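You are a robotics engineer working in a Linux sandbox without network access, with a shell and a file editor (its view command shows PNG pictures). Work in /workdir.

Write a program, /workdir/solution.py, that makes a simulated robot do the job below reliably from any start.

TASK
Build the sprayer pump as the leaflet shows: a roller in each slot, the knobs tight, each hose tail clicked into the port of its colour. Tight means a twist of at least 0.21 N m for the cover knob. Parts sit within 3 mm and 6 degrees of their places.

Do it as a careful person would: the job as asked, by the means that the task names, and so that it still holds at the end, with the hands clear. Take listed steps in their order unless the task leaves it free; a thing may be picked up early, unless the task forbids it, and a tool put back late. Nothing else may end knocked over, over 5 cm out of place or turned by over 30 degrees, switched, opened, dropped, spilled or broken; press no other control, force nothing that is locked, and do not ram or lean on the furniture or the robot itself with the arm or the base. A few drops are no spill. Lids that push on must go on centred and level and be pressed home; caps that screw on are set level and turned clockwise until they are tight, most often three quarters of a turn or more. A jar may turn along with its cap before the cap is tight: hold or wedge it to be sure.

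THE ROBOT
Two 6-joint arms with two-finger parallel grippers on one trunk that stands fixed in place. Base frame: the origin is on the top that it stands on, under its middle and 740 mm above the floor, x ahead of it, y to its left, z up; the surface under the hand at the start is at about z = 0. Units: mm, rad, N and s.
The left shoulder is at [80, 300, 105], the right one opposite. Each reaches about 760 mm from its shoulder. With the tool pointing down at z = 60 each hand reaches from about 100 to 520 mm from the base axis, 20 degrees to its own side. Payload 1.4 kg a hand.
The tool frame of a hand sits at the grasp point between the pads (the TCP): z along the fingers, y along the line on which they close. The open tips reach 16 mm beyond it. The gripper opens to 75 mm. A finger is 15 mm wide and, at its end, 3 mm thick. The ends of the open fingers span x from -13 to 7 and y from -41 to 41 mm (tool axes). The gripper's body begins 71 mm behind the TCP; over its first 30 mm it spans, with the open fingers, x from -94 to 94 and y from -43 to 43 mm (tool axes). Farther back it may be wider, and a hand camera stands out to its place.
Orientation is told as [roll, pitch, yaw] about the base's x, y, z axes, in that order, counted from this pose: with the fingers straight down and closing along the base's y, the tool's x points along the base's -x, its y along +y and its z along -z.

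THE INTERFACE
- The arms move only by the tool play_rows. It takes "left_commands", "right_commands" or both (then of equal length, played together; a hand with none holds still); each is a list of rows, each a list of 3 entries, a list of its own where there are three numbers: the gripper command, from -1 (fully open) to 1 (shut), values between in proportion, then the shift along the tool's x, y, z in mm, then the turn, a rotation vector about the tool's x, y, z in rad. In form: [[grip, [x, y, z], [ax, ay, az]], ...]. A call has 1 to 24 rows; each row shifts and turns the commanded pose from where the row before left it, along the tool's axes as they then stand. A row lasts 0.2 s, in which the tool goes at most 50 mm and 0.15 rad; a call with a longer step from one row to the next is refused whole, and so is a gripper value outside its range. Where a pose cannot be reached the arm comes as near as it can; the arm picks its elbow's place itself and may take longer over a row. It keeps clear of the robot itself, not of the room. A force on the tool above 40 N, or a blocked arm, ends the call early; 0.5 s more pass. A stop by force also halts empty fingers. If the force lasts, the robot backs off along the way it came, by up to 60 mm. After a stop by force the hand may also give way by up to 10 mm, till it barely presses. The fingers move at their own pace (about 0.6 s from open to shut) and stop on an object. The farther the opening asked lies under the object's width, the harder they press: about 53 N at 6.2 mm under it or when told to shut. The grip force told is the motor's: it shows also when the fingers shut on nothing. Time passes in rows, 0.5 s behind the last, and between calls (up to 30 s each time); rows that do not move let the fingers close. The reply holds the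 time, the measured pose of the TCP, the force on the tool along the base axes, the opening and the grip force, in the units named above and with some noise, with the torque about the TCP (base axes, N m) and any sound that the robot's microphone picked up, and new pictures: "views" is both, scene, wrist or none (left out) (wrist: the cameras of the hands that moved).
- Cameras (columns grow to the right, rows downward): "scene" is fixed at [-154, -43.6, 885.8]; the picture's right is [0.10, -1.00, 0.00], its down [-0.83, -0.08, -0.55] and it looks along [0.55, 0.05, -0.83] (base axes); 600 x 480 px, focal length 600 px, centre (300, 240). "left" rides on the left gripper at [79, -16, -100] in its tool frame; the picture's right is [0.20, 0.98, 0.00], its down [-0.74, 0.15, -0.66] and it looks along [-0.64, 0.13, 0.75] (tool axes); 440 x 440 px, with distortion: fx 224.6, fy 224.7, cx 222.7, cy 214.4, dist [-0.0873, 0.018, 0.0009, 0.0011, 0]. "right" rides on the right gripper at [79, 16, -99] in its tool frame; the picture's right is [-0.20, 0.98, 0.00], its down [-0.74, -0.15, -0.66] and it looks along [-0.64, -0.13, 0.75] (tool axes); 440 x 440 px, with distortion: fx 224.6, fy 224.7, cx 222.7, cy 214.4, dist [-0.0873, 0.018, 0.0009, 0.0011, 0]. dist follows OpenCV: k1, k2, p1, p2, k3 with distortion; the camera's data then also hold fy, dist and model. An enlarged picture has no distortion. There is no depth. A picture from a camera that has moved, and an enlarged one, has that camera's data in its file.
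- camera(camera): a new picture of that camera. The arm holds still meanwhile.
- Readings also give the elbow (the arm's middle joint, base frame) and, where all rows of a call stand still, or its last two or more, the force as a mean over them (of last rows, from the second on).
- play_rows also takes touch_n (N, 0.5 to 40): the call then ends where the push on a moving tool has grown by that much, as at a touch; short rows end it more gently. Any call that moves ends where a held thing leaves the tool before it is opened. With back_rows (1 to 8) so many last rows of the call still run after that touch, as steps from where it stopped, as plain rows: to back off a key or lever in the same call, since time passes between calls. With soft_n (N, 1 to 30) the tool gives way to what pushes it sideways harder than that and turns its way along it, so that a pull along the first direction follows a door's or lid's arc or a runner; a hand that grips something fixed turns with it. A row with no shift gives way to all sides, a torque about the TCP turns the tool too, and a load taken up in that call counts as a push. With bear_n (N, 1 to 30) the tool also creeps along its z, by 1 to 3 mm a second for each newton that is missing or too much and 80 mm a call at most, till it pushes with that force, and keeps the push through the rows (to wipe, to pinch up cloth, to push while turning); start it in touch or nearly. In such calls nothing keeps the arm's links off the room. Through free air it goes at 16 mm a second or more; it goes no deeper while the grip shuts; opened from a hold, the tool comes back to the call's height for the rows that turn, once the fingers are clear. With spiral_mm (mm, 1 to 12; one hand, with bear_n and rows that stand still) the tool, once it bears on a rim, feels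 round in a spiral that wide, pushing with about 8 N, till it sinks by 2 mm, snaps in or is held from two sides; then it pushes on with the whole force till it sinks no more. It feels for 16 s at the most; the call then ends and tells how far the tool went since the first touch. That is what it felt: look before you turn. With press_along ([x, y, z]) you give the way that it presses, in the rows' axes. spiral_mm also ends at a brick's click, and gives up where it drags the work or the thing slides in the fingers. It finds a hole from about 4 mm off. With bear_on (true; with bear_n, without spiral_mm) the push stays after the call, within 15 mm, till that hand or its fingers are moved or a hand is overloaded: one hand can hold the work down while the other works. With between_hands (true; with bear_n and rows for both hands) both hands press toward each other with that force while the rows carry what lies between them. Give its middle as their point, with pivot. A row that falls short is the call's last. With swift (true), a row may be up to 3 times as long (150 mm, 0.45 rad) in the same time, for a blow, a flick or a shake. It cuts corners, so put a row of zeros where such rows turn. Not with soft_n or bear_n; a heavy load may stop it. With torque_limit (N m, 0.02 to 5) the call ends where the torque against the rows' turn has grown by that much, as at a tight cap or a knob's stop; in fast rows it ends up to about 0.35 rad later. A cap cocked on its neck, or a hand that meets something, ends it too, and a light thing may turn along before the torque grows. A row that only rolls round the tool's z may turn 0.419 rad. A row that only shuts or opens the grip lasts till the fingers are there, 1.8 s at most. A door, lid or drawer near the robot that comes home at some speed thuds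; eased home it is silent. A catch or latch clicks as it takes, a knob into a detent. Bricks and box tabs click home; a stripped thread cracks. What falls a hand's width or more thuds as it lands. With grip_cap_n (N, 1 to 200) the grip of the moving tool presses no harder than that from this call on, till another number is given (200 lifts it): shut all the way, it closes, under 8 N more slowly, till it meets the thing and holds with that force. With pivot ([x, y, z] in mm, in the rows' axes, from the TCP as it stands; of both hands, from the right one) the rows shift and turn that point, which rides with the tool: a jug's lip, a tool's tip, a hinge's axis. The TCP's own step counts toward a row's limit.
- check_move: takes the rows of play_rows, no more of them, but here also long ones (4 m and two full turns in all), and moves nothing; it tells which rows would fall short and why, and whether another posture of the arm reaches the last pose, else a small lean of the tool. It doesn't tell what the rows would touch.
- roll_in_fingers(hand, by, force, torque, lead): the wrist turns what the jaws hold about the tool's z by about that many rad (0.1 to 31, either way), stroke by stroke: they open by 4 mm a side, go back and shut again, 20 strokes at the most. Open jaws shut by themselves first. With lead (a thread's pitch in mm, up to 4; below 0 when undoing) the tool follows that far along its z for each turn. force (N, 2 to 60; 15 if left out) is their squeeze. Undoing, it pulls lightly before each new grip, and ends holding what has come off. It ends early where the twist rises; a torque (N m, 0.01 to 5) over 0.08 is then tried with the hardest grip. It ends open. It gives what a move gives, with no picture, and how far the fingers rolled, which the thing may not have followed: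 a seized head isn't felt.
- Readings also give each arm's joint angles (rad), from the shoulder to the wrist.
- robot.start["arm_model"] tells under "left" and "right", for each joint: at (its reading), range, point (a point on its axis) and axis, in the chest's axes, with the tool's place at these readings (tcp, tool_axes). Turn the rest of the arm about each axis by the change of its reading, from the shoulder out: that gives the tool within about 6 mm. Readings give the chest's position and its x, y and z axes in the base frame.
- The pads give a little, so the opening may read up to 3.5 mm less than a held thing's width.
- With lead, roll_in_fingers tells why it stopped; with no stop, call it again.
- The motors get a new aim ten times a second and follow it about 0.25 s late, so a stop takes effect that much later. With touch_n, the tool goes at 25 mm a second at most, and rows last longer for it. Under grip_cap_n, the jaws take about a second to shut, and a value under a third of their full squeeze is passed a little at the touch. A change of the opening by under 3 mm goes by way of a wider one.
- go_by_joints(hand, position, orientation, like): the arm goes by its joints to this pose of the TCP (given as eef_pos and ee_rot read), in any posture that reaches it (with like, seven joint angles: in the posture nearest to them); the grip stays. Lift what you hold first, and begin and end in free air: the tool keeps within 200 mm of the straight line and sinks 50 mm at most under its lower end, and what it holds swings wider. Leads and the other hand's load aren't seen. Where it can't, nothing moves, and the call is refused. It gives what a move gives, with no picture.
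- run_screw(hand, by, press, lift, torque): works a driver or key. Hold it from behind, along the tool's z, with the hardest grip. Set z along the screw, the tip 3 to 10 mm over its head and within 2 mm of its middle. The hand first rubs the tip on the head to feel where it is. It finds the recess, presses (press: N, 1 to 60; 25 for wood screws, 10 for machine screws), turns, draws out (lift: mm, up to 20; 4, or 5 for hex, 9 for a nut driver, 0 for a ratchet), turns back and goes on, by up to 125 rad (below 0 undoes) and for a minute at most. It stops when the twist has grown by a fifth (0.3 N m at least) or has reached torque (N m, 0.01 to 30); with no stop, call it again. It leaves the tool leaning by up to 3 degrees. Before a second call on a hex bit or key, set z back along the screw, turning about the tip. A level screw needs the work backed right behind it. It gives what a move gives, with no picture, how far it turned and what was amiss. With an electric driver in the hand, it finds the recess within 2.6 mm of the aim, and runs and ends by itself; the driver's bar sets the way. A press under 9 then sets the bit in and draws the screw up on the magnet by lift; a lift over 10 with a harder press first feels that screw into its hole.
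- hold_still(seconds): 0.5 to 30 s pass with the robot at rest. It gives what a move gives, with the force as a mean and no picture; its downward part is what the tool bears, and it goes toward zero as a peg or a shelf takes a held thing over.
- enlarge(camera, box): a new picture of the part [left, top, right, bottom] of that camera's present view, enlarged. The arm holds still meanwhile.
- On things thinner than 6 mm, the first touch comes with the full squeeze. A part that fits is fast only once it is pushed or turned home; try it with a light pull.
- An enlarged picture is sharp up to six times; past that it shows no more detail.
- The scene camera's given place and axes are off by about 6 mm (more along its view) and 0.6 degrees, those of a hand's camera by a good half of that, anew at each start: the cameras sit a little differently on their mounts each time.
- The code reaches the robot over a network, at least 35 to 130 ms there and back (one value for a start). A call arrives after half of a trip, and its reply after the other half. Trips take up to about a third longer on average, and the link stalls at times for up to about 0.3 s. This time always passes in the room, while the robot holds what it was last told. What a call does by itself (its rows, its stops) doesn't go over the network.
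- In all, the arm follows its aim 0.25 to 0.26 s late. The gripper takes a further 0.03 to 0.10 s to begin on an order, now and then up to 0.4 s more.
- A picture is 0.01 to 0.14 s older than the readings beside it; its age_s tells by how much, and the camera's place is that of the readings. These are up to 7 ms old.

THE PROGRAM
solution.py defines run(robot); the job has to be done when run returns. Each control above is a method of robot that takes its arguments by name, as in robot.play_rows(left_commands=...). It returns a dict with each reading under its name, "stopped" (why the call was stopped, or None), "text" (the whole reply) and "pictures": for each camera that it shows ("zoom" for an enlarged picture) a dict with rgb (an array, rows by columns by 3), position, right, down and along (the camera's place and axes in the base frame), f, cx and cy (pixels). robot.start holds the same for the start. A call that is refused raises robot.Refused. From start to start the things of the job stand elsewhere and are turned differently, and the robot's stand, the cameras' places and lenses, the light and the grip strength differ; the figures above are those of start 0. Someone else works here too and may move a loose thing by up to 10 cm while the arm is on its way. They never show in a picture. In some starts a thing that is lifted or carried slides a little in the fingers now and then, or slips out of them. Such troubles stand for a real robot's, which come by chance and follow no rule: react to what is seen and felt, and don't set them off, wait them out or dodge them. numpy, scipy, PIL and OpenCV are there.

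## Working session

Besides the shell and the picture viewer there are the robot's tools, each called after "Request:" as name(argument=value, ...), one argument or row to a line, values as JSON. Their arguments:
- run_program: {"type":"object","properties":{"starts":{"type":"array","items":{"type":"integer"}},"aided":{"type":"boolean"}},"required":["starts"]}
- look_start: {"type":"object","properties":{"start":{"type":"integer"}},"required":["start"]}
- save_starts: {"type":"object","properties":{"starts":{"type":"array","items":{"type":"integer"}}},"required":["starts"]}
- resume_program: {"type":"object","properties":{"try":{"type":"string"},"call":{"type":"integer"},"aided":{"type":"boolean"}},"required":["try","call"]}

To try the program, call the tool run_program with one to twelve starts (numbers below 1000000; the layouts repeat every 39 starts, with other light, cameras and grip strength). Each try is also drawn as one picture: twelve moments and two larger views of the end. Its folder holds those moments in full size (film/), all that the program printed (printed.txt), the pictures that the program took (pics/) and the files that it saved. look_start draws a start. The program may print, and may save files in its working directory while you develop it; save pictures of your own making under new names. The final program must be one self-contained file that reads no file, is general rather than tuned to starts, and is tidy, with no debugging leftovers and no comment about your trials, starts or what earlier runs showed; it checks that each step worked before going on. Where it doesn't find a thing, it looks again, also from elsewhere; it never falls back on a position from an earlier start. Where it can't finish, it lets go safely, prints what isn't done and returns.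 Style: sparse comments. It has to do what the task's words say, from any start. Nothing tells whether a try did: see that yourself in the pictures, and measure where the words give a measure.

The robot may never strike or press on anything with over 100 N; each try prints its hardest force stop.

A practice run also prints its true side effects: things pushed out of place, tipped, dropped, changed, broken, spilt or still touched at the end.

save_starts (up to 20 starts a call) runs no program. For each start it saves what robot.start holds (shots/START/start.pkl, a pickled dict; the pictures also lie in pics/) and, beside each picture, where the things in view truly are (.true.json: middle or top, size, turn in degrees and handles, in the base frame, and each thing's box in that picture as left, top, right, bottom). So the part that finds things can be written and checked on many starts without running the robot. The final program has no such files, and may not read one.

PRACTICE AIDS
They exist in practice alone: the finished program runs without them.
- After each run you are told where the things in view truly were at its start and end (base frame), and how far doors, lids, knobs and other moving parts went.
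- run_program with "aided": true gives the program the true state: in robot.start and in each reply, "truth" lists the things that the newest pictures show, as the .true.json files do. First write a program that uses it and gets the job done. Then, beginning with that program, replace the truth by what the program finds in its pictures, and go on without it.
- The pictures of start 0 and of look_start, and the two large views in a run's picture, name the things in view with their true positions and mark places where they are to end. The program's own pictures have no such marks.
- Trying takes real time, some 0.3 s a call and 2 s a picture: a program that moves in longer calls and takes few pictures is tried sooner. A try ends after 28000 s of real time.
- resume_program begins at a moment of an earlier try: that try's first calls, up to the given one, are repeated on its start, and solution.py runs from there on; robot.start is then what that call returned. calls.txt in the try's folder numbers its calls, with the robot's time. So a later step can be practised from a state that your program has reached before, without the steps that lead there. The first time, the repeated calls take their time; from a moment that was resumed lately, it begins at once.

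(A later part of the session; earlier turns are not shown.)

```bash
cd /workdir && cat src/c_vision.py src/d_arm.py
```

```text
# ---------------------------------------------------------------- vision

def sample(image, pixels):
    pixels = (pixels - .5).astype(np.float32)
    return cv2.remap(image, pixels[..., 0], pixels[..., 1], cv2.INTER_LINEAR, borderMode=cv2.BORDER_REPLICATE)


class View:
    """An undistorted picture, its camera's pose, and what blocks the sight."""

    def __init__(self, picture, camera, hulls=(), posts=()):
        self.camera, self.posts = camera, list(posts)
        self.focal, self.centre = picture['f'], np.array([picture['cx'], picture['cy']])
        self.rgb = cv2.GaussianBlur(picture['rgb'].astype(np.float32), (0, 0), .8)
        blocked = np.ones(self.rgb.shape[:2], np.uint8)
        blocked[1:-1, 1:-1] = 0
        for hull in hulls:
            cv2.fillConvexPoly(blocked, cv2.convexHull(self.project(hull).astype(np.int32)), 1)
        self.free = 1 - cv2.dilate(blocked, np.ones((7, 7), np.uint8)).astype(np.float32)

    def project(self, points):
        local = moved(inv(self.camera), points)
        return local[..., :2] / np.maximum(local[..., 2:], 1) * self.focal + self.centre

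    def scale(self, pose):
        return self.focal / max(moved(inv(self.camera), pose[:3, 3])[2], 1)

    def outline(self, shape, pose):
        outline = Outline(moved(inv(pose), self.camera[:3, 3]))
        shape(outline)
        rows = outline.rows
        for post in self.posts:
            rows = rows[distance_to_post(moved(pose, rows[:, :3]), self.camera[:3, 3], post) > post[2]]
        return rows

    def match(self, shape, pose, reach):
        """Seeks each visible outline point's edge within `reach` pixels across it."""
        rows = self.outline(shape, pose)
        if len(rows):
            rows = rows[sample(self.free, self.project(moved(pose, rows[:, :3]))[None])[0] > .5]
        if not len(rows):
            return np.zeros((0, 3)), np.zeros((0, 2)), np.zeros((0, 2)), 0
        points = rows[:, :3]
        pixels, ahead, outside = (self.project(moved(pose, points + .1 * step))
                                  for step in (0, rows[:, 3:6], rows[:, 6:9]))
        normals = (ahead - pixels)[:, ::-1] * (1, -1)
        normals *= (np.sign((normals * (outside - pixels)).sum(1)) / (norm(normals, axis=1) + 1e-12))[:, None]
        offsets = np.arange(-reach - 3, reach + 3.01, .5)
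        profile = sample(self.rgb, pixels[:, None] + normals[:, None] * offsets[:, None])
        slope = norm(profile[:, 6:-4] - profile[:, 4:-6], axis=2)
        tint = (np.log(profile + 8) * rows[:, None, 9:12]).sum(2)
        contrast = np.where(rows[:, 9:12].any(1)[:, None], tint[:, :-10] - tint[:, 10:], slope / 10) / rows[:, 12:]
        offsets, mid = offsets[6:-6], slope[:, 1:-1]
        peak = (mid >= slope[:, :-2]) & (mid > slope[:, 2:]) & (contrast[:, 1:-1] > 1)
        merit = peak * np.minimum(contrast[:, 1:-1], 3) * np.sqrt(mid) * np.exp(-(offsets / reach) ** 2)
        best, found = merit.argmax(1), merit.max(1) > 0
        a, b, c = (slope[np.arange(len(best)), best + k] for k in range(3))
        shift = offsets[best] + .25 * np.clip((a - c) / np.minimum(a - 2 * b + c, -1e-6), -1, 1)
        return points[found], (pixels + normals * shift[:, None])[found], normals[found], len(points)

    def search(self, shape, pose, radius, yaws=(0,)):
        """Slides and turns the shape in its own plane; gives (merit, pose), best first."""
        step = max(2.5 / self.scale(pose), radius / 16)
        steps = np.arange(-(radius // step), radius // step + 1) * step
        grid = np.stack(np.meshgrid(steps, steps, [0.0]), -1).reshape(-1, 3)
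        tints = np.log(cv2.GaussianBlur(self.rgb, (0, 0), .4 * step * self.scale(pose)) + 8)
        results = []
        for yaw in yaws:
            turned = pose @ upright(MID, yaw)
            rows = self.outline(shape, turned)
            rows = rows[::1 + len(rows) // 120]
            if len(rows) < 8:
                continue
            shifts = (grid @ pose[:3, :3].T)[:, None]
            inner, outer = (self.project(moved(turned, rows[:, :3] + s * step * rows[:, 6:9]) + shifts) for s in (-1, 1))
            change = sample(tints, inner) - sample(tints, outer)
            contrast = np.where(rows[:, 9:12].any(1), (change * rows[:, 9:12]).sum(2), norm(change, axis=2) / 2)
            free = sample(self.free, (inner + outer) / 2)
            merit = (np.clip(contrast / (2 * rows[:, 12]), -.3, 1) * free).sum(1) / np.maximum(free.sum(1), .6 * len(rows))
            results.append((merit.max(), frame(shifts[merit.argmax(), 0]) @ turned))
        return sorted(results, key=lambda result: -result[0])

    def on_level(self, pixel, height):
        ray = self.camera[:3, :3] @ np.r_[(pixel - self.centre) / self.focal, 1]
        return self.camera[:3, 3] + ray * (height - self.camera[2, 3]) / min(ray[2], -.05)

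    def blobs(self, hue, size, height):
        """Places at a height where a patch of that hue and size stands out, clearest first."""
        small, free = (cv2.resize(image, None, fx=.25, fy=.25, interpolation=cv2.INTER_AREA) for image in (self.rgb, self.free))
        tint = np.log(small + 8) @ np.float32(HUES[hue])
        sigma = size * self.scale(frame(self.on_level(np.array(self.free.shape) / 2, height))) / 4
        inner, outer = (cv2.GaussianBlur(tint * free, (0, 0), s) / (cv2.GaussianBlur(free, (0, 0), s) + 1e-3)
                        for s in (sigma, 2 * sigma))
        strength = (inner - outer) * free
        peaks = np.argwhere((strength == cv2.dilate(strength, np.ones((5, 5)))) & (strength > .02))
        return [self.on_level(4 * peak[::-1] + 2, height) for peak in sorted(peaks, key=lambda p: -strength[tuple(p)])]


Fit = namedtuple('Fit', 'pose share count')


def fit(sights, prior, spread, start=None, reach=2.5):
    """Refines a pose on (view, shape) pairs. `spread` is the prior's (xy, z, lean, yaw)."""
    pose = prior if start is None else start
    stiffness = np.array(spread, float)[[0, 0, 1, 2, 2, 3]] ** -2.0
    for fraction in (1, .7, .45, .25, 0, 0):
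        spans = [max(3, round(fraction * reach * view.scale(pose))) for view, _ in sights]
        matches = [view.match(shape, pose, span) for (view, shape), span in zip(sights, spans)]
        for _ in range(3):
            normal, pull, count = np.diag(stiffness), stiffness * twist_of(inv(prior) @ pose), 0
            for (view, _), (points, pixels, normals, _), span in zip(sights, matches, spans):
                seen = inv(view.camera) @ pose
                local, now = moved(seen, points), view.project(moved(pose, points))
                miss = ((now - pixels) * normals).sum(1)
                push = np.c_[view.focal * normals, -((now - view.centre) * normals).sum(1)] / local[:, 2:] @ seen[:3, :3]
                slopes = np.c_[push, np.cross(points, push)]
                weights = 1 / (1 + (miss / (.3 * span)) ** 2) ** 2 * min(1, (3 / span) ** 2)
                normal += slopes.T @ (slopes * weights[:, None])
                pull += slopes.T @ (weights * miss)
                count += (np.abs(miss) < 1).sum()
            step = -np.linalg.solve(normal, pull)
            pose = pose @ frame(step[:3], step[3:])
    return Fit(pose, count / max(1, sum(match[3] for match in matches)), count)


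# ---------------------------------------------------------------- arm

BACKLASH = np.array([.0024, .0003, .0003, .001, .0015, .0012])


def camera_pose(picture):
    axes = np.stack([picture['right'], picture['down'], picture['along']], 1)
    return frame(picture['position'], Rotation.from_matrix(axes).as_matrix())


class Arm:
    """One arm, with a model of where its tool truly is for given joint readings."""

    def __init__(self, robot, hand):
        self.robot, self.hand, self.reply = robot, hand, robot.start
        model, chest = robot.start['arm_model'][hand], np.array(robot.start['chest position'])
        self.used = norm(model['axis'], axis=1) > .5
        self.home, self.limits, self.axes, self.points = (
            np.array(model[key], float)[self.used] for key in ('at', 'range', 'axis', 'point'))
        self.axes /= norm(self.axes, axis=1)[:, None]
        self.points += chest
        self.rest = frame(model['tcp'] + chest, Rotation.from_matrix(np.transpose(model['tool_axes'])).as_matrix())
        self.lens = {key: robot.start['pictures'][hand][key] for key in ('f', 'cx', 'cy', 'dist')}
        self.size = robot.start['pictures'][hand]['rgb'].shape[0]
        self.told_mount = self.mount = inv(self.told()) @ camera_pose(robot.start['pictures'][hand])
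        self.shots = 1
        self.base, self.flange = np.eye(4), np.eye(4)
        self.offsets, self.backlash, self.side = np.zeros(6), np.zeros(6), np.zeros(6)
        self.angles, self.grip = self.home, -1.0
        self.least, self.sound = -np.inf, ''
        self.take_stock(True)

    def read(self, name):
        return self.reply[f'{self.hand}_{name}']

    def told(self):
        return frame(self.read('eef_pos'), Rotation.from_euler('xyz', self.read('ee_rot')).as_matrix() @ DOWNWARD)

    def take_stock(self, stopped):
        """Tracks the motors, and the side of its backlash on which each one lies."""
        angles = np.array(self.read('joint angles'))[self.used]
        self.side, self.angles = np.clip(self.side + (angles - self.angles) / .0025, -1, 1), angles
        self.motors = self.solve(self.told(), angles, self.chain)
        if stopped:
            self.aim, self.goal, self.trim = self.told(), self.joints, self.motors - self.joints

    def chain(self, joints):
        pose, axes, points = np.eye(4), np.zeros((6, 3)), np.zeros((6, 3))
        for i, angle in enumerate(joints - self.home):
            axes[i], points[i] = pose[:3, :3] @ self.axes[i], moved(pose, self.points[i])
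            turn = rot(self.axes[i] * angle)
            pose = pose @ frame(self.points[i] - turn @ self.points[i], turn)
        return pose @ self.rest, axes, points

    def true_chain(self, joints):
        pose, axes, points = self.chain(joints + self.offsets)
        return self.base @ pose @ self.flange, axes @ self.base[:3, :3].T, moved(self.base, points)

    def solve(self, target, joints=None, chain=None):
        joints = self.goal if joints is None else joints
        for _ in range(30):
            pose, axes, points = (chain or self.true_chain)(joints)
            miss = np.r_[target[:3, 3] - pose[:3, 3], 200 * turn_of(target @ inv(pose))]
            if np.abs(miss).max() < .005:
                return joints
            slopes = np.c_[np.cross(axes, pose[:3, 3] - points), 200 * axes]
            step = np.linalg.solve(slopes @ slopes.T + 4 * np.eye(6), slopes @ miss)
            joints = joints + step * min(1, .4 / np.abs(step).max())
        return np.full(6, np.nan)

    def reach(self, target):
        """The joints for a pose, found from a posture that faces it."""
        joints = self.home.copy()
        pose, axes, _ = self.true_chain(joints)
        joints[0] += axes[0, 2] * wrap(self.bearing(target[:3, 3]) - self.bearing(pose[:3, 3]))
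        return self.solve(target, joints)

    def can_reach(self, target):
        """In reach, off the joint limits, and with the elbow bent enough for fine work."""
        joints = self.reach(target)
        return bool(np.all((joints > self.limits[:, 0] + .08) & (joints < self.limits[:, 1] - .08))) and joints[2] > .8

    def bearing(self, place):
        away = place - moved(self.base, self.points[0])
        return np.arctan2(away[1], away[0])

    def eased(self, target):
        """The pose, leaning outward just as much as the wrist needs."""
        axis = heading(self.bearing(target[:3, 3]) - PI / 2)
        for lean in np.arange(0, 1, .03):
            pose = frame(target[:3, 3], rot(axis * lean) @ target[:3, :3])
            if self.can_reach(pose):
                return pose
        raise Failure('a place is out of reach')

    @property
    def joints(self):
        return self.motors - self.backlash * self.side

    @property
    def tool(self):
        return self.true_chain(self.joints)[0]

    @property
    def width(self):
        return self.read('grip_width')

    @property
    def force(self):
        return self.base[:3, :3] @ self.read('force')

    def play(self, path, **options):
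        """Runs through joint goals, one a row. False if the robot stopped short."""
        if not np.isfinite(path).all():
            raise Failure('a move is out of reach')
        for first in range(0, len(path), 24):
            rows, aim = [], self.aim
            for joints in path[first:first + 24]:
                pose = self.chain(joints + self.trim)[0]
                step, aim = twist_of(inv(aim) @ pose), pose
                rows.append([self.grip, step[:3].tolist(), step[3:].tolist()])
            self.reply = self.robot.play_rows(**{f'{self.hand}_commands': rows}, **options)
            self.aim, self.goal = aim, joints
            stopped = bool(self.reply['stopped']) or 'approached as far as' in self.reply['text']
            self.take_stock(stopped)
            self.sound = self.reply['text'].partition('heard:')[2].partition('\n')[0] or self.sound
            if self.width < self.least:
                self.least = -np.inf
                raise Failure('it slipped out of the fingers')
            if stopped:
                return False
        return True

    def sweep(self, *targets):
        """Goes through poses by the joints, starting and ending gently."""
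        path = [self.goal]
        for target in targets:
            start, end = path[-1], self.reach(target)
            if not np.isfinite(end).all():
                raise Failure('a place is out of reach')
            poses = [self.chain(joints)[0] for joints in np.linspace(start, end, 7)]
            steps = np.array([twist_of(inv(a) @ b) for a, b in zip(poses, poses[1:])])
            rows = 6 * 1.57 * max(norm(steps[:, :3], axis=1).max() / 40, norm(steps[:, 3:], axis=1).max() / .11)
            path += [start + (end - start) * (1 - np.cos(s)) / 2 for s in np.linspace(0, PI, int(rows) + 2)[1:]]
        self.trim = np.zeros(6)
        return self.play(path + path[-1:])

    def slide(self, target, pace=12.0, **options):
        """Goes straight to a pose, by `pace` mm a row at most."""
        start = self.true_chain(self.goal)[0]
        shift, turn = target[:3, 3] - start[:3, 3], turn_of(inv(start) @ target)
        path = [self.goal]
        for s in np.linspace(0, 1, int(max(norm(shift) / pace, norm(turn) / .08)) + 2)[1:]:
            path.append(self.solve(frame(start[:3, 3] + s * shift, start[:3, :3] @ rot(s * turn)), path[-1]))
        return self.play(path[1:], **options)

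    def miss(self, point):
        """How far a point of the tool lags behind its goal."""
        return moved(self.true_chain(self.goal)[0], point) - moved(self.tool, point)

    def correct(self, shift, point):
        """Shifts the next moves by the three big joints, whose friction matters least."""
        pose, axes, points = self.true_chain(self.joints)
        slopes = np.cross(axes, moved(pose, point) - points)[:3]
        self.trim = np.clip(self.trim + np.r_[np.linalg.solve(slopes.T, shift), 0, 0, 0], -.06, .06)

    def settle(self, point, within, tries=8):
        """Trims the joints till a point of the tool is near its goal."""
        if norm(turn_of(inv(self.tool) @ self.true_chain(self.goal)[0])) > .015:
            self.trim = np.clip(self.trim + .7 * (self.goal - self.joints), -.06, .06)
            self.play([self.goal])
        for _ in range(tries):
            miss = self.miss(point)
            if norm(miss * (1, 1, .6)) < within:
                return
            self.correct(.8 * miss, point)
            self.play([self.goal])

    def relax(self):
        """Aims at where the tool is, so that it pushes on nothing."""
        self.play([self.joints])

    def open_to(self, width):
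        self.grip, self.least = float(np.clip(1 - width / 37.5, -1, 1)), -np.inf
        self.play([self.goal] * 3)

    def clasp(self, width):
        """Shuts the fingers on something that wide, and from then on watches that it stays."""
        self.open_to(0)
        if not width - 4.5 < self.width < width + 2.5:
            raise Failure('the fingers missed it')
        self.least = width - 7

    def look(self, place=None, radius=0, posts=()):
        """An enlarged picture round a place, or the whole view."""
        half, middle = self.size / 2, np.full(2, self.size / 2)
        if place is not None:
            local = moved(inv(self.tool @ self.mount), place)
            ray, lens = local[:2] / max(local[2], 1), self.lens
            bend = 1 + lens['dist'][0] * min(ray @ ray, 2) + lens['dist'][1] * min(ray @ ray, 2) ** 2
            half = int(np.clip(lens['f'] * radius / max(local[2], 1), 37, half))
            middle = np.clip(lens['f'] * bend * ray + (lens['cx'], lens['cy']), half, self.size - half).round()
        box = [int(edge) for edge in (*(middle - half), *(middle + half))]
        picture = self.robot.enlarge(camera=self.hand, box=box)['pictures']['zoom']
        self.shots += 1
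        drift = twist_of(inv(self.told() @ self.told_mount) @ camera_pose(picture)) / self.shots
        self.told_mount = self.told_mount @ frame(drift[:3], drift[3:])
        self.motors = self.solve(camera_pose(picture) @ inv(self.told_mount), self.motors, self.chain)
        tool = self.tool
        return View(picture, tool @ self.mount, [moved(tool, hull) for hull in hand_hulls(self.width)], posts)

    def calibrate(self, sightings):
        """Fits the arm's errors to (motors, backlash sides, true camera pose) sightings."""
        motors, _, camera = sightings[0]
        told = self.chain(motors)[0] @ self.mount @ inv(camera)
        base, rim = inv(upright(told[:3, 3], yaw_of(told))), frame(RIM * UP)
        spread = np.r_[[30] * 3, .01, .01, .2, [.06] * 6, BACKLASH * .5 + .0004, [1] * 3, [.006] * 3]

        def misses(scaled):
            x = scaled * spread
            self.base, self.flange = base @ frame(x[:3], x[3:6]), frame(x[18:21], x[21:])
            self.offsets, self.backlash = x[6:12], BACKLASH + x[12:18]
            errors = [twist_of(inv(rim) @ self.true_chain(motors - self.backlash * side)[0] @ self.mount @ inv(camera) @ rim)
                      for motors, side, camera in sightings]
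            errors = np.array(errors) / np.repeat([.4, .002], 3)
            return np.r_[(errors / (1 + (errors / 4) ** 2) ** .25).ravel(), scaled]

        return misses(least_squares(misses, np.zeros(24), max_nfev=20).x)[:-24].reshape(-1, 6)
```

```bash
cd /workdir && sed -n 1,420p src/e_job.py
```

```text
# ---------------------------------------------------------------- parts

# Each part's frame sits in the middle of its top. shapes: its outline standing, held and fitted;
# top: its height on the board; seated: in the pump; depth: how far down the fingertips reach;
# period: its symmetry; bulk: enclosing cylinders (radius, low, high); patch: its (hue, size, z)
# from afar; edges: how many outline points prove it.
Part = namedtuple('Part', 'name count shapes top seated width depth period bulk patch edges')
Shapes = namedtuple('Shapes', 'standing held fitted')
ROTOR = Part('rotor', 1, Shapes(rotor_shape, rotor_shape, seated_rotor_shape), 106, 116.5, 16, 30, PI / 3,
             ((33, -82, -51), (8.5, -92, 0)), ('dark', 18, -66), 70)
ROLLER = Part('roller', 6, Shapes(roller_shape, whole_roller_shape, seated_roller_shape), 45, 65.6, 16, 9, 0,
              ((8.5, -31, 0),), ('pale', 6, -9), 25)
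COVER = Part('cover', 1, Shapes(cover_shape, cover_shape, seated_cover_shape), 51, 91.2, 46, 11, 2 * PI,
             ((53, -25, -15), (23.5, -15, 0)), ('blue', 15, -13), 110)
BEARING = Part('bearing', 1, Shapes(bearing_shape, bearing_shape, seated_bearing_shape), 34, 96.2, 32, 9, 0,
               ((16.5, -20, 0),), ('ungreen', 9, -2), 65)
KNOB = Part('knob', 3, Shapes(knob_shape, knob_shape, knob_shape), 38, 100.3, 31, 9, PI / 3,
            ((16.5, -24, 0),), ('dark', 9, -6), 50)
TAILS = {hue: Part(f'{hue} hose tail', 1,
                   Shapes(*(partial(shape, hue=hue) for shape in (tail_shape, whole_tail_shape, seated_tail_shape))),
                   72, 98.2, 16.5, 27, PI / 3, ((14.5, -42, -32), (9, -58, 0)), (hue, 9, -27), 45) for hue in PORTS}
PARTS = (ROTOR, ROLLER, COVER, BEARING, KNOB, *TAILS.values())
HOUSING = [(0, 0, 48, 0, RIM), *((x, y, 4.5, 0, STUD) for x, y, _ in STUDS),
           *((x, y, 10, 0, RIM) for x, y, _ in STUDS), *((x, y, 15.5, 0, PORT) for x, y, _ in PORTS.values())]
TIP = 16.0
PITCH = 1.25
PROBES = ((0, 0), (0, 0), (-1.6, 0), (1.6, 0), (0, 1.6), (0, -1.6), (-2.8, 1), (-2.8, -1), (2.8, 1), (2.8, -1))


class Thing:
    def __init__(self, part, pose):
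        self.part, self.pose, self.home = part, pose, pose

    @property
    def place(self):
        return self.pose[:3, 3]

    @property
    def length(self):
        return -min(low for _, low, _ in self.part.bulk)

    @property
    def posts(self):
        centres = [moved(self.pose, UP * (low + high) / 2) for _, low, high in self.part.bulk]
        return [(x, y, radius, z - (high - low) / 2, z + (high - low) / 2)
                for (x, y, z), (radius, low, high) in zip(centres, self.part.bulk)]


def grasp_of(part, yaw, tilt):
    """The tool's pose in the part's frame."""
    return hand_pose(-part.depth * UP, yaw, tilt) @ frame(-TIP * UP)


def clearance(tool, width, posts):
    corners = np.array(hand_hulls(width)[:4])
    shares = np.linspace(0, 1, 8)[:, None, None, None]
    rims = np.concatenate([corners, (corners + corners[:, [2, 3, 0, 1, 6, 7, 4, 5]]) / 2], 1)
    fingers = shares * rims[:, [0, 1, 2, 3, 8, 9]] + (1 - shares) * rims[:, [4, 5, 6, 7, 12, 13]]
    body = np.stack(np.meshgrid(np.linspace(-94, 94, 15), np.linspace(-43, 43, 7), -68), -1)
    points, posts = moved(tool, np.r_[fingers.reshape(-1, 1, 3), body.reshape(-1, 1, 3)]), np.array(posts)
    return np.maximum(norm(points[..., :2] - posts[:, :2], axis=2) - posts[:, 2], points[..., 2] - posts[:, 4]).min()


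def seek(view, part, place, radius, yaws=None):
    """The best fit of an upright part near a place."""
    yaws = np.arange(0, part.period + 1e-6, .2) if yaws is None else yaws
    finds = [find for find in view.search(part.shapes.standing, upright(place), radius, yaws)[:2] if find[0] > .22]
    fits = [fit([(view, part.shapes.standing)], pose, (5, 3, .02, .15), reach=3) for _, pose in finds]
    return max(fits, key=lambda found: found.count, default=Fit(upright(place), 0, 0))


def proven(found, part):
    return found.share > .62 and found.count >= part.edges


# ---------------------------------------------------------------- the job

def park(arm):
    """Lifts the idle hand and swings it to its own side."""
    foot, bearing = arm.points[0] * (1, 1, 0), arm.bearing(arm.tool[:3, 3])
    arm.sweep(*(arm.eased(hand_pose(foot + 200 * heading(yaw) + 260 * UP, yaw, 0))
                for yaw in (bearing, .35 * np.sign(foot[1]))))


class Job:
    def __init__(self, robot):
        self.robot, self.arm = robot, Arm(robot, 'left')
        self.loose, self.fitted = [], []
        self.held, self.hold, self.pump = None, np.eye(4), np.eye(4)

    def lookout(self, bearing, radius=290, height=200):
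        arm = self.arm
        foot = moved(arm.base, arm.points[0]) * (1, 1, 0)
        return arm.eased(hand_pose(foot + radius * heading(bearing) + height * UP, bearing, 0))

    def sighting(self, view, finds):
        fits = [fit([(view, empty_pump_shape)], pose, (10, 10, .06, .1), reach=7)
                for _, pose in sorted(finds, key=lambda find: -find[0])[:2]]
        best = max(fits, key=lambda found: found.count, default=None)
        if best and best.share > .62 and best.count > 130:
            pump = fit([(view, empty_pump_shape)], best.pose, (10, 10, .1, .1), reach=1.5).pose
            return [(self.arm.motors, self.arm.side, inv(pump) @ view.camera)]
        return []

    def find_pump(self):
        arm = self.arm
        for radius in (290, 220):
            for bearing in np.array([-.6, -.2, -1., .2, -1.4]):
                arm.sweep(self.lookout(bearing, radius))
                view = arm.look()
                for place in view.blobs('blue', 35, 40)[:3]:
                    finds = view.search(empty_pump_shape, upright(place * (1, 1, 0)), 60, np.arange(48) * PI / 24)
                    sightings = self.sighting(view, finds)
                    if sightings:
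                        return arm.calibrate(sightings)
        raise Failure('the pump housing was not found')

    def calibrate(self):
        """Looks at the pump from all round, and at the fingertips, to learn the arm's errors."""
        arm, sightings, fingers = self.arm, [], []
        bearing = arm.bearing(MID)
        for turn, tilt, back, side, height in (
                (0, .2, 20, 0, 185), (0, .3, 0, -20, 150), (-.6, .15, 10, 50, 150), (-1.3, .1, 0, 0, 160),
                (-.7, .3, -30, -50, 170), (0, 0, 90, -70, 150), (0, .1, 70, 70, 135), (0, .4, -30, 90, 190),
                (.6, .3, -20, 50, 165), (1.3, .1, 0, 0, 150), (.6, .1, 20, -50, 140), (0, 0, 40, 0, 125)):
            place = -back * heading(bearing + turn) + side * heading(bearing + PI / 2) + height * UP
            arm.sweep(arm.eased(hand_pose(place, bearing + turn, tilt)))
            view = arm.look(45 * UP, 125)
            sightings += self.sighting(view, view.search(empty_pump_shape, np.eye(4), 24, (-.1, 0, .1)))
            if sightings:
                arm.calibrate(sightings)
            if abs(turn) > .5 and side <= 0:
                fingers += [self.finger_sight(width) for width in (20, 75)]
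        if len(sightings) < 6:
            raise Failure('the pump housing was not seen well enough')
        self.find_fingers(fingers)
        arm.calibrate(sightings)

    def finger_sight(self, width):
        arm = self.arm
        arm.open_to(width)
        view = arm.look(arm.tool[:3, 3], 52)
        view.camera, view.free[5:-5, 5:-5] = arm.mount, 1
        return view, partial(finger_shape, width=arm.width)

    def find_fingers(self, sights):
        starts = [view.search(shape, np.eye(4), 9)[0][1] for view, shape in sights]
        best = max((fit(sights, np.eye(4), (4, 4, .005, .005), start, 2) for start in starts), key=lambda found: found.count)
        if best.share > .4:
            self.arm.mount = inv(best.pose) @ self.arm.mount

    def missing(self, part):
        return part.count - sum(thing.part is part for thing in self.loose + self.fitted)

    def spot(self, view):
        """Takes note of the parts in a view that are not yet known."""
        def free(place, room):
            on_pump = abs(place[0]) < 110 and abs(place[1]) < 50
            return not on_pump and norm(place) < 450 and all(norm((place - thing.place)[:2]) > room for thing in self.loose)

        for part in PARTS:
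            hue, size, z = part.patch
            for place in [place for place in view.blobs(hue, size, part.top + z) if free(place, 15)][:part.count + 5]:
                if self.missing(part):
                    found = seek(view, part, place - z * UP, 1.4 * size + 4)
                    if proven(found, part) and free(found.pose[:3, 3], 15):
                        self.loose.append(Thing(part, upright((*found.pose[:2, 3], part.top), yaw_of(found.pose))))

    def survey(self):
        arm = self.arm
        for radius, turns in ((290, (.45, 0, -.4, -.75, .8)), (350, (.65, .25, -.2, -.6)), (220, (-.7, -.2, .3, .8))):
            for turn in turns:
                if any(map(self.missing, PARTS)):
                    self.travel(self.lookout(arm.bearing(MID) + turn, radius))
                    self.spot(arm.look(moved(arm.tool @ arm.mount, (0, -42, 100)), 54))

    def posts(self, but=None):
        return HOUSING + [post for thing in self.loose + self.fitted if thing is not but for post in thing.posts]

    def screens(self, but=None):
        return [post for thing in self.loose + self.fitted if thing is not but for post in thing.posts]

    def travel(self, target):
        """Goes to a pose, passing over everything on the board."""
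        arm = self.arm
        low = moved(self.hold, -self.held.length * UP) if self.held else TIP * UP
        ceiling = max(post[4] for post in self.posts(self.held)) + 22
        ends = [(pose, ceiling - moved(pose, low)[2]) for pose in (arm.tool, target)]
        if not arm.sweep(*(arm.eased(raised(pose, rise)) for pose, rise in ends if rise > 0), target):
            raise Failure('the arm was stopped on its way')

    def holds(self, thing, pose, rise, tilt, gap):
        """The (cost, yaw, swing) of each way to stand at a part's pose and above it."""
        arm, posts, options = self.arm, self.posts(thing), []
        for yaw in np.arange(48) * PI / 24:
            tool = pose @ grasp_of(thing.part, yaw, tilt)
            swing = wrap(yaw_of(pose) + yaw - arm.bearing(pose[:3, 3]))
            room = min(clearance(tool, thing.part.width + more, posts) for more in (0, gap)) if abs(swing) < 2.1 else 0
            if room > 1 and arm.can_reach(raised(tool, rise)) and arm.can_reach(tool):
                options.append((abs(swing) + max(0, 6 - room), yaw, swing))
        return options

    def plan(self, thing, seat, low, high):
        """Chooses a grasp, and the seat turned to suit it, that the arm reaches at both ends."""
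        period, plans = thing.part.period, []
        for tilt in np.arange(0, .6, .06):
            starts = self.holds(thing, thing.pose, 22, tilt, 22)
            ends = self.holds(thing, raised(seat, low), high - low, tilt, 8) if starts else []
            plans += [(6 * tilt + start_cost + end_cost, tilt, start, end) for start_cost, start, _ in starts
                      for end_cost, end, _ in ends if not period or abs(wrap(end - start, period)) < .01]
            if plans and min(plans)[0] < 6 * tilt + .8:
                break
        if not plans:
            raise Failure('there is no way to hold it')
        _, tilt, start, end = min(plans)
        return grasp_of(thing.part, start, tilt), seat @ upright(MID, end - start)

    def plan_strokes(self, knob, seat):
        """Chooses a grasp, the seat turned to where a stroke begins, and the stroke's angle."""
        plans = []
        for tilt in np.arange(.06, .5, .06):
            starts = self.holds(knob, knob.pose, 22, tilt, 22)
            swings = np.sort([swing for _, _, swing in self.holds(knob, seat, 14, tilt, 16)])
            run = max(np.split(swings, np.flatnonzero(np.diff(swings) > .2) + 1), key=len)
            if starts and len(run) > 4:
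                angle = min(np.ptp(run), PI)
                plans.append((4 * tilt - angle, tilt, min(starts)[1], run.mean() + angle / 2, angle))
            if plans and min(plans)[0] < 4 * tilt + .24 - PI:
                break
        if not plans:
            raise Failure('there is no way to turn it')
        _, tilt, yaw, first, angle = min(plans)
        return grasp_of(KNOB, yaw, tilt), upright(seat[:3, 3], self.arm.bearing(seat[:3, 3]) + first - yaw), angle

    def gaze(self, thing, margin=8):
        radius = max(radius for radius, _, _ in thing.part.bulk)
        return self.arm.look(moved(thing.pose, -.5 * thing.length * UP), .5 * thing.length + radius + margin, self.screens(thing))

    def locate(self, thing, radius):
        turns = np.array([0, -.1, .1] if thing.part.period else [0])
        found = seek(self.gaze(thing), thing.part, thing.place, radius, yaw_of(thing.pose) + turns)
        if not proven(found, thing.part):
            self.loose.remove(thing)
            raise Failure('it is no longer where it was')
        thing.pose = thing.home = upright(found.pose[:3, 3], yaw_of(found.pose))

    def pick(self, thing, grasp):
        arm, part = self.arm, thing.part
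        arm.grip = 1 - min(75, part.width + 22) / 37.5
        self.travel(arm.eased(raised(thing.pose @ grasp, part.depth + 40)))
        self.locate(thing, 14)
        for height in (part.depth + 8, 0):
            arm.slide(arm.eased(raised(thing.pose @ grasp, height)))
            arm.settle(TIP * UP, 1.2)
            self.locate(thing, 4)
        if norm((inv(grasp) @ inv(thing.pose) @ arm.tool)[:3, 3]) > 2:
            arm.slide(thing.pose @ grasp)
            arm.settle(TIP * UP, 1.2)
        self.loose.remove(thing)
        self.hold = inv(arm.tool) @ thing.pose
        arm.clasp(part.width)
        self.held = thing
        arm.slide(raised(arm.tool, 22), pace=8)
        self.check_hold()

    def check_hold(self):
        """Looks how the part lies in the fingers, searching wider if it has slid."""
        thing, tool = self.held, self.arm.tool
        thing.pose, shape = tool @ self.hold, thing.part.shapes.held
        view = self.gaze(thing, 12)
        found = fit([(view, shape)], thing.pose, (1.5, 1.5, .02, .05))
        if found.share < .7:
            finds = [find for lean in (0, -.15, .15, -.3, .3)
                     for find in view.search(shape, tool @ frame(MID, (0, lean, 0)) @ self.hold, 12)]
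            fits = [fit([(view, shape)], pose, (4, 4, .08, .1)) for _, pose in sorted(finds, key=lambda find: -find[0])[:3]]
            found = max([found] + [other for other in fits if other.share > found.share + .1], key=lambda other: other.count)
        if found.share > .5:
            thing.pose, self.hold = found.pose, inv(self.arm.tool) @ found.pose
        return found

    def check_pump(self):
        if self.held:
            self.held.pose = self.arm.tool @ self.hold
        cover = next((thing for thing in self.fitted if thing.part is COVER), None)
        view = self.arm.look(50 * UP, 120, self.screens(cover) + (self.held.posts if self.held else []))
        found = fit([(view, closed_pump_shape if cover else pump_shape)], self.pump, (3, 2, .01, .02), reach=4)
        if found.share > .55 and found.count > 50:
            self.pump = found.pose
        return found

    def check_rotor(self):
        rotor = self.fitted[0]
        screens = [post for thing in self.loose + [self.held] for post in thing.posts]
        view = self.arm.look(moved(self.pump, AXLE + RIM * UP), 48, screens)
        seat = self.pump @ upright(AXLE + ROTOR.seated * UP, yaw_of(rotor.pose))
        found = fit([(view, seated_rotor_shape)], seat, (.7, .4, .003, .06), reach=3)
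        if found.share > .5 and found.count > 30:
            pose = inv(self.pump) @ found.pose
            rotor.pose = upright((*pose[:2, 3], ROTOR.seated), yaw_of(pose))
        return found

    def check_seat(self, thing):
        """Looks where a fitted part is. Gives its offset from its seat."""
        seat, part = self.pump @ thing.pose, thing.part
        shaft = [(*moved(self.pump, AXLE)[:2], 9, RIM, ROTOR.seated)] if part in (ROLLER, BEARING) else []
        view = self.arm.look(moved(seat, min(0, part.patch[2] + 9) * UP), 2 * part.patch[1] + 24, shaft)
        if part is KNOB:
            seat = upright(seat[:3, 3], yaw_of(seek(view, part, seat[:3, 3], 4).pose))
        found = fit([(view, part.shapes.fitted)], seat, (1.5, 2, .02, .1), reach=4)
        return found.pose[:3, 3] - seat[:3, 3] if found.share > .45 else None

    def bring(self, thing, grasp, seat, high):
        """Picks a part up and holds it `high` over its seat."""
        arm = self.arm
        self.pick(thing, grasp)
        self.travel(arm.eased(raised(self.pump @ seat, high + 10) @ inv(self.hold)))
        arm.settle(self.foot, 2.5)
        arm.slide(raised(self.pump @ seat, high) @ inv(self.hold), pace=5)
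        self.check_hold()
        self.check_pump()

    def fetch(self, part, seat, low, high):
        """Brings the nearest such part over its seat, which comes back turned to suit the grasp."""
        thing = self.nearest(part)
        grasp, seat = self.plan(thing, seat, low, high)
        self.bring(thing, grasp, seat, high)
        return seat

    @property
    def foot(self):
        return moved(self.hold, -self.held.length * UP)

    def lower(self, seat, until, gate=-9, force=8):
        """Brings the held part down the seat's axis till it is `until` above it, or lands. Gives its height."""
        arm, foot = self.arm, self.foot
        home = self.pump @ seat @ inv(self.hold)
        end = moved(home, foot)
        aimed = moved(arm.true_chain(arm.goal)[0], foot)[2] - end[2]
        frictions, last, stalls, waits = [2.5, 2.5], np.inf, 0, 0
        while True:
            off, push = moved(arm.tool, foot) - end, arm.force[2] - np.clip(np.median(frictions), 0, 7)
            if gate + 1 < off[2] < gate + 5 and norm(off[:2]) > .7 and waits < 5:
                waits += 1
            else:
                if off[2] > last - .7:
                    stalls += 1
                else:
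                    stalls, last = 0, off[2]
                    frictions.append(arm.force[2])
                if off[2] < until or stalls > (2 if off[2] < 1.5 else 3) + 4 * (push < force / 2):
                    return off[2]
                aimed -= min(np.clip((force - push) / 3.5, -1, 2.5), off[2] - until + 1)
            arm.correct(.6 * arm.miss(foot) * (1, 1, 0), foot)
            arm.play([arm.solve(raised(home, aimed))])

    def insert(self, seat, until, gate, enough, force=8):
        """Lowers the held part through a gate. Where it lands higher than `enough`, looks again and tries close by."""
        arm = self.arm
        for ahead, aside in PROBES:
            sight = moved(arm.tool, self.foot) - moved(arm.tool, arm.mount[:3, 3])
            bearing = np.arctan2(sight[1], sight[0])
            aim = frame(ahead * heading(bearing) + aside * heading(bearing + PI / 2)) @ seat
            height = self.lower(aim, until, gate, force)
            if height < enough:
                return aim
            arm.slide(raised(self.pump @ seat, max(height, gate) + 12) @ inv(self.hold), pace=5)
            arm.slide(raised(self.pump @ seat, max(height, gate) + 9) @ inv(self.hold))
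            self.check_hold()
            self.check_pump()
        raise Failure('it would not go in')

    def let_go(self):
        arm, part = self.arm, self.held.part
        arm.relax()
        arm.open_to(part.width + 8)
        self.held = None
        arm.slide(arm.eased(raised(arm.tool, part.depth + 10)), pace=6)

    def release(self, seat):
        thing = self.held
        self.let_go()
        thing.pose = seat
        self.fitted.append(thing)
        self.check_seat(thing)

    def nearest(self, part):
        shoulder = moved(self.arm.base, self.arm.points[0])
        things = [thing for thing in self.loose if thing.part is part]
        if not things:
            raise Failure('it was not found')
        return min(things, key=lambda thing: norm(thing.place - shoulder))

    def fit_rotor(self):
        seat = self.fetch(ROTOR, upright(AXLE + ROTOR.seated * UP), 0, 44)
        self.insert(frame(-.4 * AXLE) @ seat, 22, 31.6, 25)
        self.check_hold()
        self.check_pump()
        self.insert(seat, -2, 10, 2.5)
        self.release(seat)

    def slot(self, index):
        return upright(moved(self.fitted[0].pose, 23.7 * heading(index * PI / 3)) * (1, 1, 0) + ROLLER.seated * UP)

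    def fit_roller(self, index):
        seat = self.fetch(ROLLER, self.slot(index), 11.5, 44)
        self.check_rotor()
        seat[:3, 3] = self.slot(index)[:3, 3]
        self.insert(seat, 12.5, 30.5, 20)
        self.release(seat)

    def fit_cover(self):
        seat = self.fetch(COVER, upright(AXLE + COVER.seated * UP), 0, 62)
        self.insert(seat, 31, 50, 34)
        self.check_hold()
        self.check_pump()
        self.insert(seat, -2, 18.7, 2)
        self.release(seat)

    def fit_bearing(self):
        seat = self.fetch(BEARING, upright(AXLE + BEARING.seated * UP), 5.5, 54)
```

```bash
cd /workdir && sed -n 420,900p src/e_job.py; cat dev/dbg.py
```

```text
        seat = self.fetch(BEARING, upright(AXLE + BEARING.seated * UP), 5.5, 54)
        self.insert(seat, 27, 42, 30)
        self.check_hold()
        self.check_pump()
        self.insert(seat, 6, 15, 9)
        self.release(seat)

    def twist(self, angle, **options):
        """Turns the hand about the held part's vertical."""
        arm, start = self.arm, self.arm.true_chain(self.arm.goal)[0]
        axis, path = frame(moved(start, self.foot)), [arm.goal]
        for turn in np.linspace(0, angle, int(abs(angle) / .135) + 2)[1:]:
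            path.append(arm.solve(axis @ upright(MID, turn) @ inv(axis) @ start, path[-1]))
        return arm.play(path[1:], **options)

    def regrip(self, seat, grasp):
        """Lets go of the knob, turns the hand back and takes it again. Gives its height over the seat."""
        arm, knob = self.arm, self.held
        knob.pose = arm.tool @ self.hold
        arm.open_to(KNOB.width + 16)
        self.twist(wrap(yaw_of(seat @ grasp @ inv(arm.true_chain(arm.goal)[0])) - PI / 2) + PI / 2)
        stud = moved(self.pump, seat[:3, 3])
        found = seek(self.gaze(knob), KNOB, np.r_[stud[:2], knob.place[2]], 4)
        if found.share < .5 or norm(found.pose[:2, 3] - stud[:2]) > 5:
            raise Failure('it is not on its stud')
        place = np.r_[(found.pose[:2, 3] + stud[:2]) / 2, found.pose[2, 3]]
        self.hold = inv(grasp)
        arm.slide(upright(place, yaw_of(seat)) @ grasp)
        arm.settle(self.foot, 1.8, 3)
        arm.clasp(KNOB.width)
        return place[2] - stud[2]

    def tighten(self, idle, steps):
        """Turns on by small steps. True once the twist is about twice what is asked."""
        for _ in range(steps):
            self.twist(-.06)
            if self.arm.read('torque')[2] > idle + .45:
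                return True
        return False

    def fit_knob(self, stud):
        arm, knob = self.arm, self.nearest(KNOB)
        grasp, seat, angle = self.plan_strokes(knob, upright(stud + KNOB.seated * UP))
        self.bring(knob, grasp, seat, 22)
        self.insert(seat, -2, 8.7, 10)
        idles = [.1]
        for _ in range(int(9 * 2 * PI / angle)):
            free = self.twist(-angle, torque_limit=.25)
            if free:
                idles.append(arm.read('torque')[2])
            height = self.regrip(seat, grasp)
            if not free and self.tighten(np.median(idles), min(14, int(angle / .06))):
                if height > 4:
                    raise Failure('it is tight before it is down')
                return self.release(seat)
            if not free:
                self.regrip(seat, grasp)
        raise Failure('it would not come tight')

    def fit_tail(self, hue):
        arm = self.arm
        seat = self.fetch(TAILS[hue], upright(PORTS[hue] + TAILS[hue].seated * UP), 0, 34)
        arm.sound = ''
        aim = self.insert(seat, -1.5, 16.5, 6)
        for force in (15, 22):
            if 'snap' not in arm.sound:
                self.lower(aim, -5, force=force)
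        if 'snap' not in arm.sound:
            raise Failure('it did not click in')
        self.release(seat)

    def recover(self):
        """Puts back what the hand holds, lifts it, and looks for whatever is missing."""
        arm, thing = self.arm, self.held
        if thing and arm.least > 0:
            home = inv(self.pump) @ thing.home
            arm.slide(raised(arm.tool, 12), pace=5)
            self.travel(arm.eased(raised(thing.home, 30) @ inv(self.hold)))
            self.check_hold()
            self.lower(home, 0)
            self.let_go()
        else:
            self.held = None
            arm.open_to(min(75, arm.width + 12))
            arm.slide(arm.eased(raised(arm.tool, 40)), pace=8)
        self.survey()

    def attempt(self, name, step):
        for _ in range(4):
            try:
                return step()
            except Failure as trouble:
                print(f'{name}: {trouble}')
                self.recover()
        raise Failure(f'gave up on the {name}')

    def steps(self):
        return [('rotor', self.fit_rotor),
                *((f'roller {n + 1}', partial(self.fit_roller, index)) for n, index in enumerate((4, 5, 3, 0, 2, 1))),
                ('cover', self.fit_cover), ('bearing', self.fit_bearing),
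                *((f'knob {n + 1}', partial(self.fit_knob, stud)) for n, stud in enumerate(STUDS)),
                *((f'{hue} hose tail', partial(self.fit_tail, hue)) for hue in PORTS)]


def run(robot):
    job = Job(robot)
    steps = job.steps()
    try:
        park(Arm(robot, 'right'))
        job.find_pump()
        job.calibrate()
        job.survey()
        while steps:
            job.attempt(*steps[0])
            steps.pop(0)
    except (Failure, robot.Refused) as trouble:
        print(f'Stopped: {trouble}')
    job.travel(job.lookout(job.arm.bearing(MID) + .5))
    print('Not done: ' + ', '.join(name for name, _ in steps) if steps else 'The pump is built.')
"""dev hooks: logging, overlays, checkpoints"""
import sys, os, pickle, time, copy, numpy as np, cv2
sys.path.insert(0,'/workdir/dev')
import core; from core import *
np.set_printoptions(suppress=True,precision=2,linewidth=200)
LOG=None; NP=[0]; SAVE=True; QUIET=[False]; JOB=[None]; LAST=[{}]
def say(*a):
    global LOG
    if LOG is None: LOG=open('dbg.txt','a')
    print(*a,file=LOG,flush=True)
class Counter:
    def __init__(s,r): s.r=r; s.n=0; s.start=r.start; s.Refused=r.Refused
    def __getattr__(s,k):
        f=getattr(s.r,k)
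        def g(**kw):
            s.n+=1; r=f(**kw)
            if r.get('truth'): LAST[0]=r
            return r
        return g
def tw(T):
    t=twist_of(T); return '[%.2f %.2f %.2f | %.2f %.2f %.2f]'%(*t[:3],*np.degrees(t[3:]))
def pl(T):
    return '(%.2f %.2f %.2f yaw %.1f lean %.2f %.2f)'%(*T[:3,3],np.degrees(yaw_of(T)),*np.degrees(T[:2,2]))
def overlay(view,items,s=1):
    im=getattr(view,'raw',view.rgb); im=cv2.resize(np.clip(im[...,::-1],0,255).astype(np.uint8),None,fx=s,fy=s,interpolation=cv2.INTER_CUBIC)
    for shape,pose in items:
        rows=view.outline(shape,pose)
        if not len(rows): continue
        u=view.project(moved(pose,rows[:,:3])); u=u[sample(view.free,u[None])[0]>.5] 
        pts,pix,n,_=view.match(shape,pose,3); g=view.project(moved(pose,pts)); g=g[np.abs(((g-pix)*n).sum(1))<1]
        for U,c in((u,(255,0,255)),(g,(0,255,255))):
            for p in U*s-.5: cv2.circle(im,(int(p[0]*8),int(p[1]*8)),6,c,-1,cv2.LINE_AA,3)
    return im
_vi=core.View.__init__
def vi(s,picture,*a,**k):
    _vi(s,picture,*a,**k); s.raw=picture['rgb']; s.pic=picture; s.args=(a,k); NP[0]+=1; s.id=NP[0]; s.items={}
    if SAVE:
        os.makedirs('v',exist_ok=True); pickle.dump((picture,a,k),open('v/%03d.pkl'%s.id,'wb')); cv2.imwrite('v/%03d.jpg'%s.id,s.raw[...,::-1])
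core.View.__init__=vi
_fit=core.fit
def nm(shape): return getattr(shape,'func',shape).__qualname__.split('_shape')[0]
def fit(sights,prior,spread,start=None,reach=2.5):
    f=_fit(sights,prior,spread,start,reach); v,shape=sights[0]
    if SAVE and (f.share>.5 or not QUIET[0]):
        say('  fit v%d'%v.id,nm(shape),pl(f.pose),'d',tw(inv(prior)@f.pose),'share %.2f n %d'%(f.share,f.count))
        for v,shape in sights:
            if not(nm(shape) in v.items and v.items[nm(shape)][2]>f.count*1.1):
                v.items[nm(shape)]=(shape,f.pose,f.count); cv2.imwrite('v/%03d.jpg'%v.id,overlay(v,[x[:2] for x in v.items.values()]),[1,92])
    return f
core.fit=fit
import re
def extra(r): return [l for l in r['text'].split('\n') if not re.match(r'(left|right)_(eef_pos|ee_rot|force|mean force|torque|grip_width|grip_force|joint angles|elbow):|chest|clock|(left|right) joints allow',l)]
_play=core.Arm.play
def play(s,path,**k):
    ok=_play(s,path,**k); G=s.true_chain(s.goal)[0]; T=s.tool
    f=lambda v:' '.join('%5.1f'%x for x in v)
    J=JOB[0]; P=moved(T@J.hold,-J.held.length*UP) if J and J.held and J.arm is s else moved(T,TIP*UP)
    say('%4d %6.1f n%-2d'%(s.robot.n,s.reply['clock'],len(path)),'foot' if J and J.held else 'tip ',f(P),'lag',f(T[:3,3]-G[:3,3]),'|',f(np.degrees(turn_of(T@inv(G)))),'F',f(s.base[:3,:3]@s.read('force')),'Tz %.2f'%s.read('torque')[2],'s0 %.1f'%s.side[0],'w',s.width,s.read('grip_force'),'' if ok else 'STOP',*extra(s.reply),k or '')
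    return ok
core.Arm.play=play
_cal=core.Arm.calibrate
def cal(s,S):
    r=_cal(s,S); say('  cal',len(S),'rms',r.std(0)*np.repeat([.4,.115],3),'off',np.degrees(s.offsets),'back',np.degrees(s.backlash),'flange',tw(s.flange),'pump in base',pl(inv(s.base))); s.S=S; return r
core.Arm.calibrate=cal
def checkpoint(job,name):
    r=job.robot; job.robot=job.arm.robot=None
    pickle.dump((job,r.n,NP[0]),open(f'ck_{name}.pkl','wb')); job.robot=job.arm.robot=r; say('CHECKPOINT',name,'call',r.n); print('ck',name,r.n)
def restore(robot,path):
    job,n,NP[0]=pickle.load(open(path,'rb')); r=Counter(robot); r.n=n
    for t in job.loose+job.fitted+([job.held] if job.held else []): t.part=[p for p in PARTS if p.name==t.part.name][0]
    job.robot=job.arm.robot=r; JOB[0]=job; return job
TP=inv(upright((364.35,45.65,0),np.radians(-135)))
def truth(r,*names):
    for t in r.get('truth',[]) if isinstance(r.get('truth'),list) else r.get('truth',{}).get('things',[]):
        if any(n in t['name'] for n in names): say('   T',t['name'],moved(TP,t['centre']).round(1),'yaw',round(t['yaw']+135,1),'tilt',t['tilt'],t['foot_top_z'])

def quiet(name):
    f=getattr(core.Job,name)
    def g(*a,**k):
        QUIET[0]=True
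        try: return f(*a,**k)
        finally: QUIET[0]=False
    setattr(core.Job,name,g)
quiet('spot')

_ji=core.Job.__init__
def ji(s,r): _ji(s,r); JOB[0]=s
core.Job.__init__=ji
_look=core.Arm.look
def look(s,*a,**k):
    m=s.motors; v=_look(s,*a,**k)
    if VERB[0]: say('     look dq told',1e3*(m-s.motors),'angles',1e3*(s.angles-s.motors))
    return v
core.Arm.look=look; VERB=[0]
def first(job,part): return [t for t in job.loose if t.part is part][0]

_plan=core.Job.plan
def plan(s,thing,seat,*a):
    t=time.process_time(); g,e=_plan(s,thing,seat,*a); T=e@g; b=s.arm.bearing
    say('PLAN',thing.part.name,pl(thing.pose),'->',pl(e),'tilt %.2f'%np.arccos(-g[2,2]),'swing %.2f %.2f'%tuple(wrap(yaw_of(P@g@frame(MID,DOWNWARD))-b(P[:3,3])) for P in(thing.pose,e)),'room %.1f'%clearance(T,thing.part.width+8,s.posts(thing)),'cpu %.1f'%(time.process_time()-t)); s.grasp=g
    return g,e
core.Job.plan=plan
_ch=core.Job.check_hold
def ch(s):
    f=_ch(s); say('  hold (tool frame) top',s.hold[:3,3],'foot',s.foot,'vs plan',tw(s.grasp@s.hold)); return f
core.Job.check_hold=ch
def tr(job,*names): truth(job.robot.camera(camera='left'),*names)

def things(r): return r.get('truth',[]) if isinstance(r.get('truth'),list) else r.get('truth',{}).get('things',[])
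_cp=core.Job.check_pump
def cp(s):
    f=_cp(s)
    if s.held and LAST[0]:
        c=moved(inv(s.pump)@s.held.pose,-s.held.length/2*UP); T=[moved(TP,t['centre']) for t in things(LAST[0]) if s.held.part.name in t['name'] and (s.held.part is not COVER or 'knob' not in t['name'])]
        if s.held.part is COVER: c=moved(inv(s.pump)@s.held.pose,(0,13.5,-12.5))
        if T:
            t=min(T,key=lambda t:norm(t-c)); d=c-t; v=s.held.place-moved(s.arm.tool,s.arm.mount[:3,3]); b=np.arctan2(v[1],v[0])
            say('  ERR',s.held.part.name.split()[-1],'ahead %.2f aside %.2f z %.2f'%(d@heading(b),d@heading(b+PI/2),d[2]))
    return f
core.Job.check_pump=cp

_ps=core.Job.plan_strokes
def ps(s,knob,seat):
    t=time.process_time(); g,e,a=_ps(s,knob,seat); s.grasp=g
    say('PLAN knob',pl(knob.pose),'->',pl(e),'tilt %.2f angle %.2f cpu %.1f'%(np.arccos(-g[2,2]),a,time.process_time()-t)); return g,e,a
core.Job.plan_strokes=ps
_cs=core.Job.check_seat
def cs(s,thing):
    r=_cs(s,thing); say('  SEAT',thing.part.name,r)
    if LAST[0]:
        T=[t for t in things(LAST[0]) if thing.part.name in t['name'] and (thing.part is not COVER or 'knob' not in t['name'])]
        if T:
            t=min(T,key=lambda t:norm((moved(TP,t['centre'])-thing.place)[:2])); say('  SEATT',t['name'],'est seat',pl(s.pump@thing.pose),'true',moved(TP,t['centre']).round(1),round(t['yaw']+135,1),t['tilt'],t['foot_top_z'])
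    return r
core.Job.check_seat=cs
def traced(name):
    f=getattr(core.Job,name)
    def g(s,*a,**k):
        try: r=f(s,*a,**k)
        except Exception as e: say('FAIL',name,repr(e)); raise
        if name!='attempt' : say('  RET',name,r if np.ndim(r)==0 else '')
        return r
    setattr(core.Job,name,g)
for n in ('lower','regrip','tighten','pick','fetch','insert','fit_knob','fit_tail'): traced(n)
_at=core.Job.attempt
def at(s,name,step):
    say('STEP',name,'call',s.robot.n,'t %.0f'%s.arm.reply['clock'],time.strftime('%H:%M:%S')); return _at(s,name,step)
core.Job.attempt=at
_rc=core.Job.recover
def rc(s):
    say('RECOVER'); r=s.robot.camera(camera='scene'); cv2.imwrite('rec_%d.jpg'%s.robot.n,r['pictures']['scene']['rgb'][...,::-1]); truth(r,''); return _rc(s)
core.Job.recover=rc
_sv=core.Job.survey
def sv(s):
    _sv(s); say('SURVEY',[(t.part.name,t.place[:2].round(0).tolist()) for t in s.loose],'missing',[p.name for p in PARTS if s.missing(p)])
core.Job.survey=sv
```

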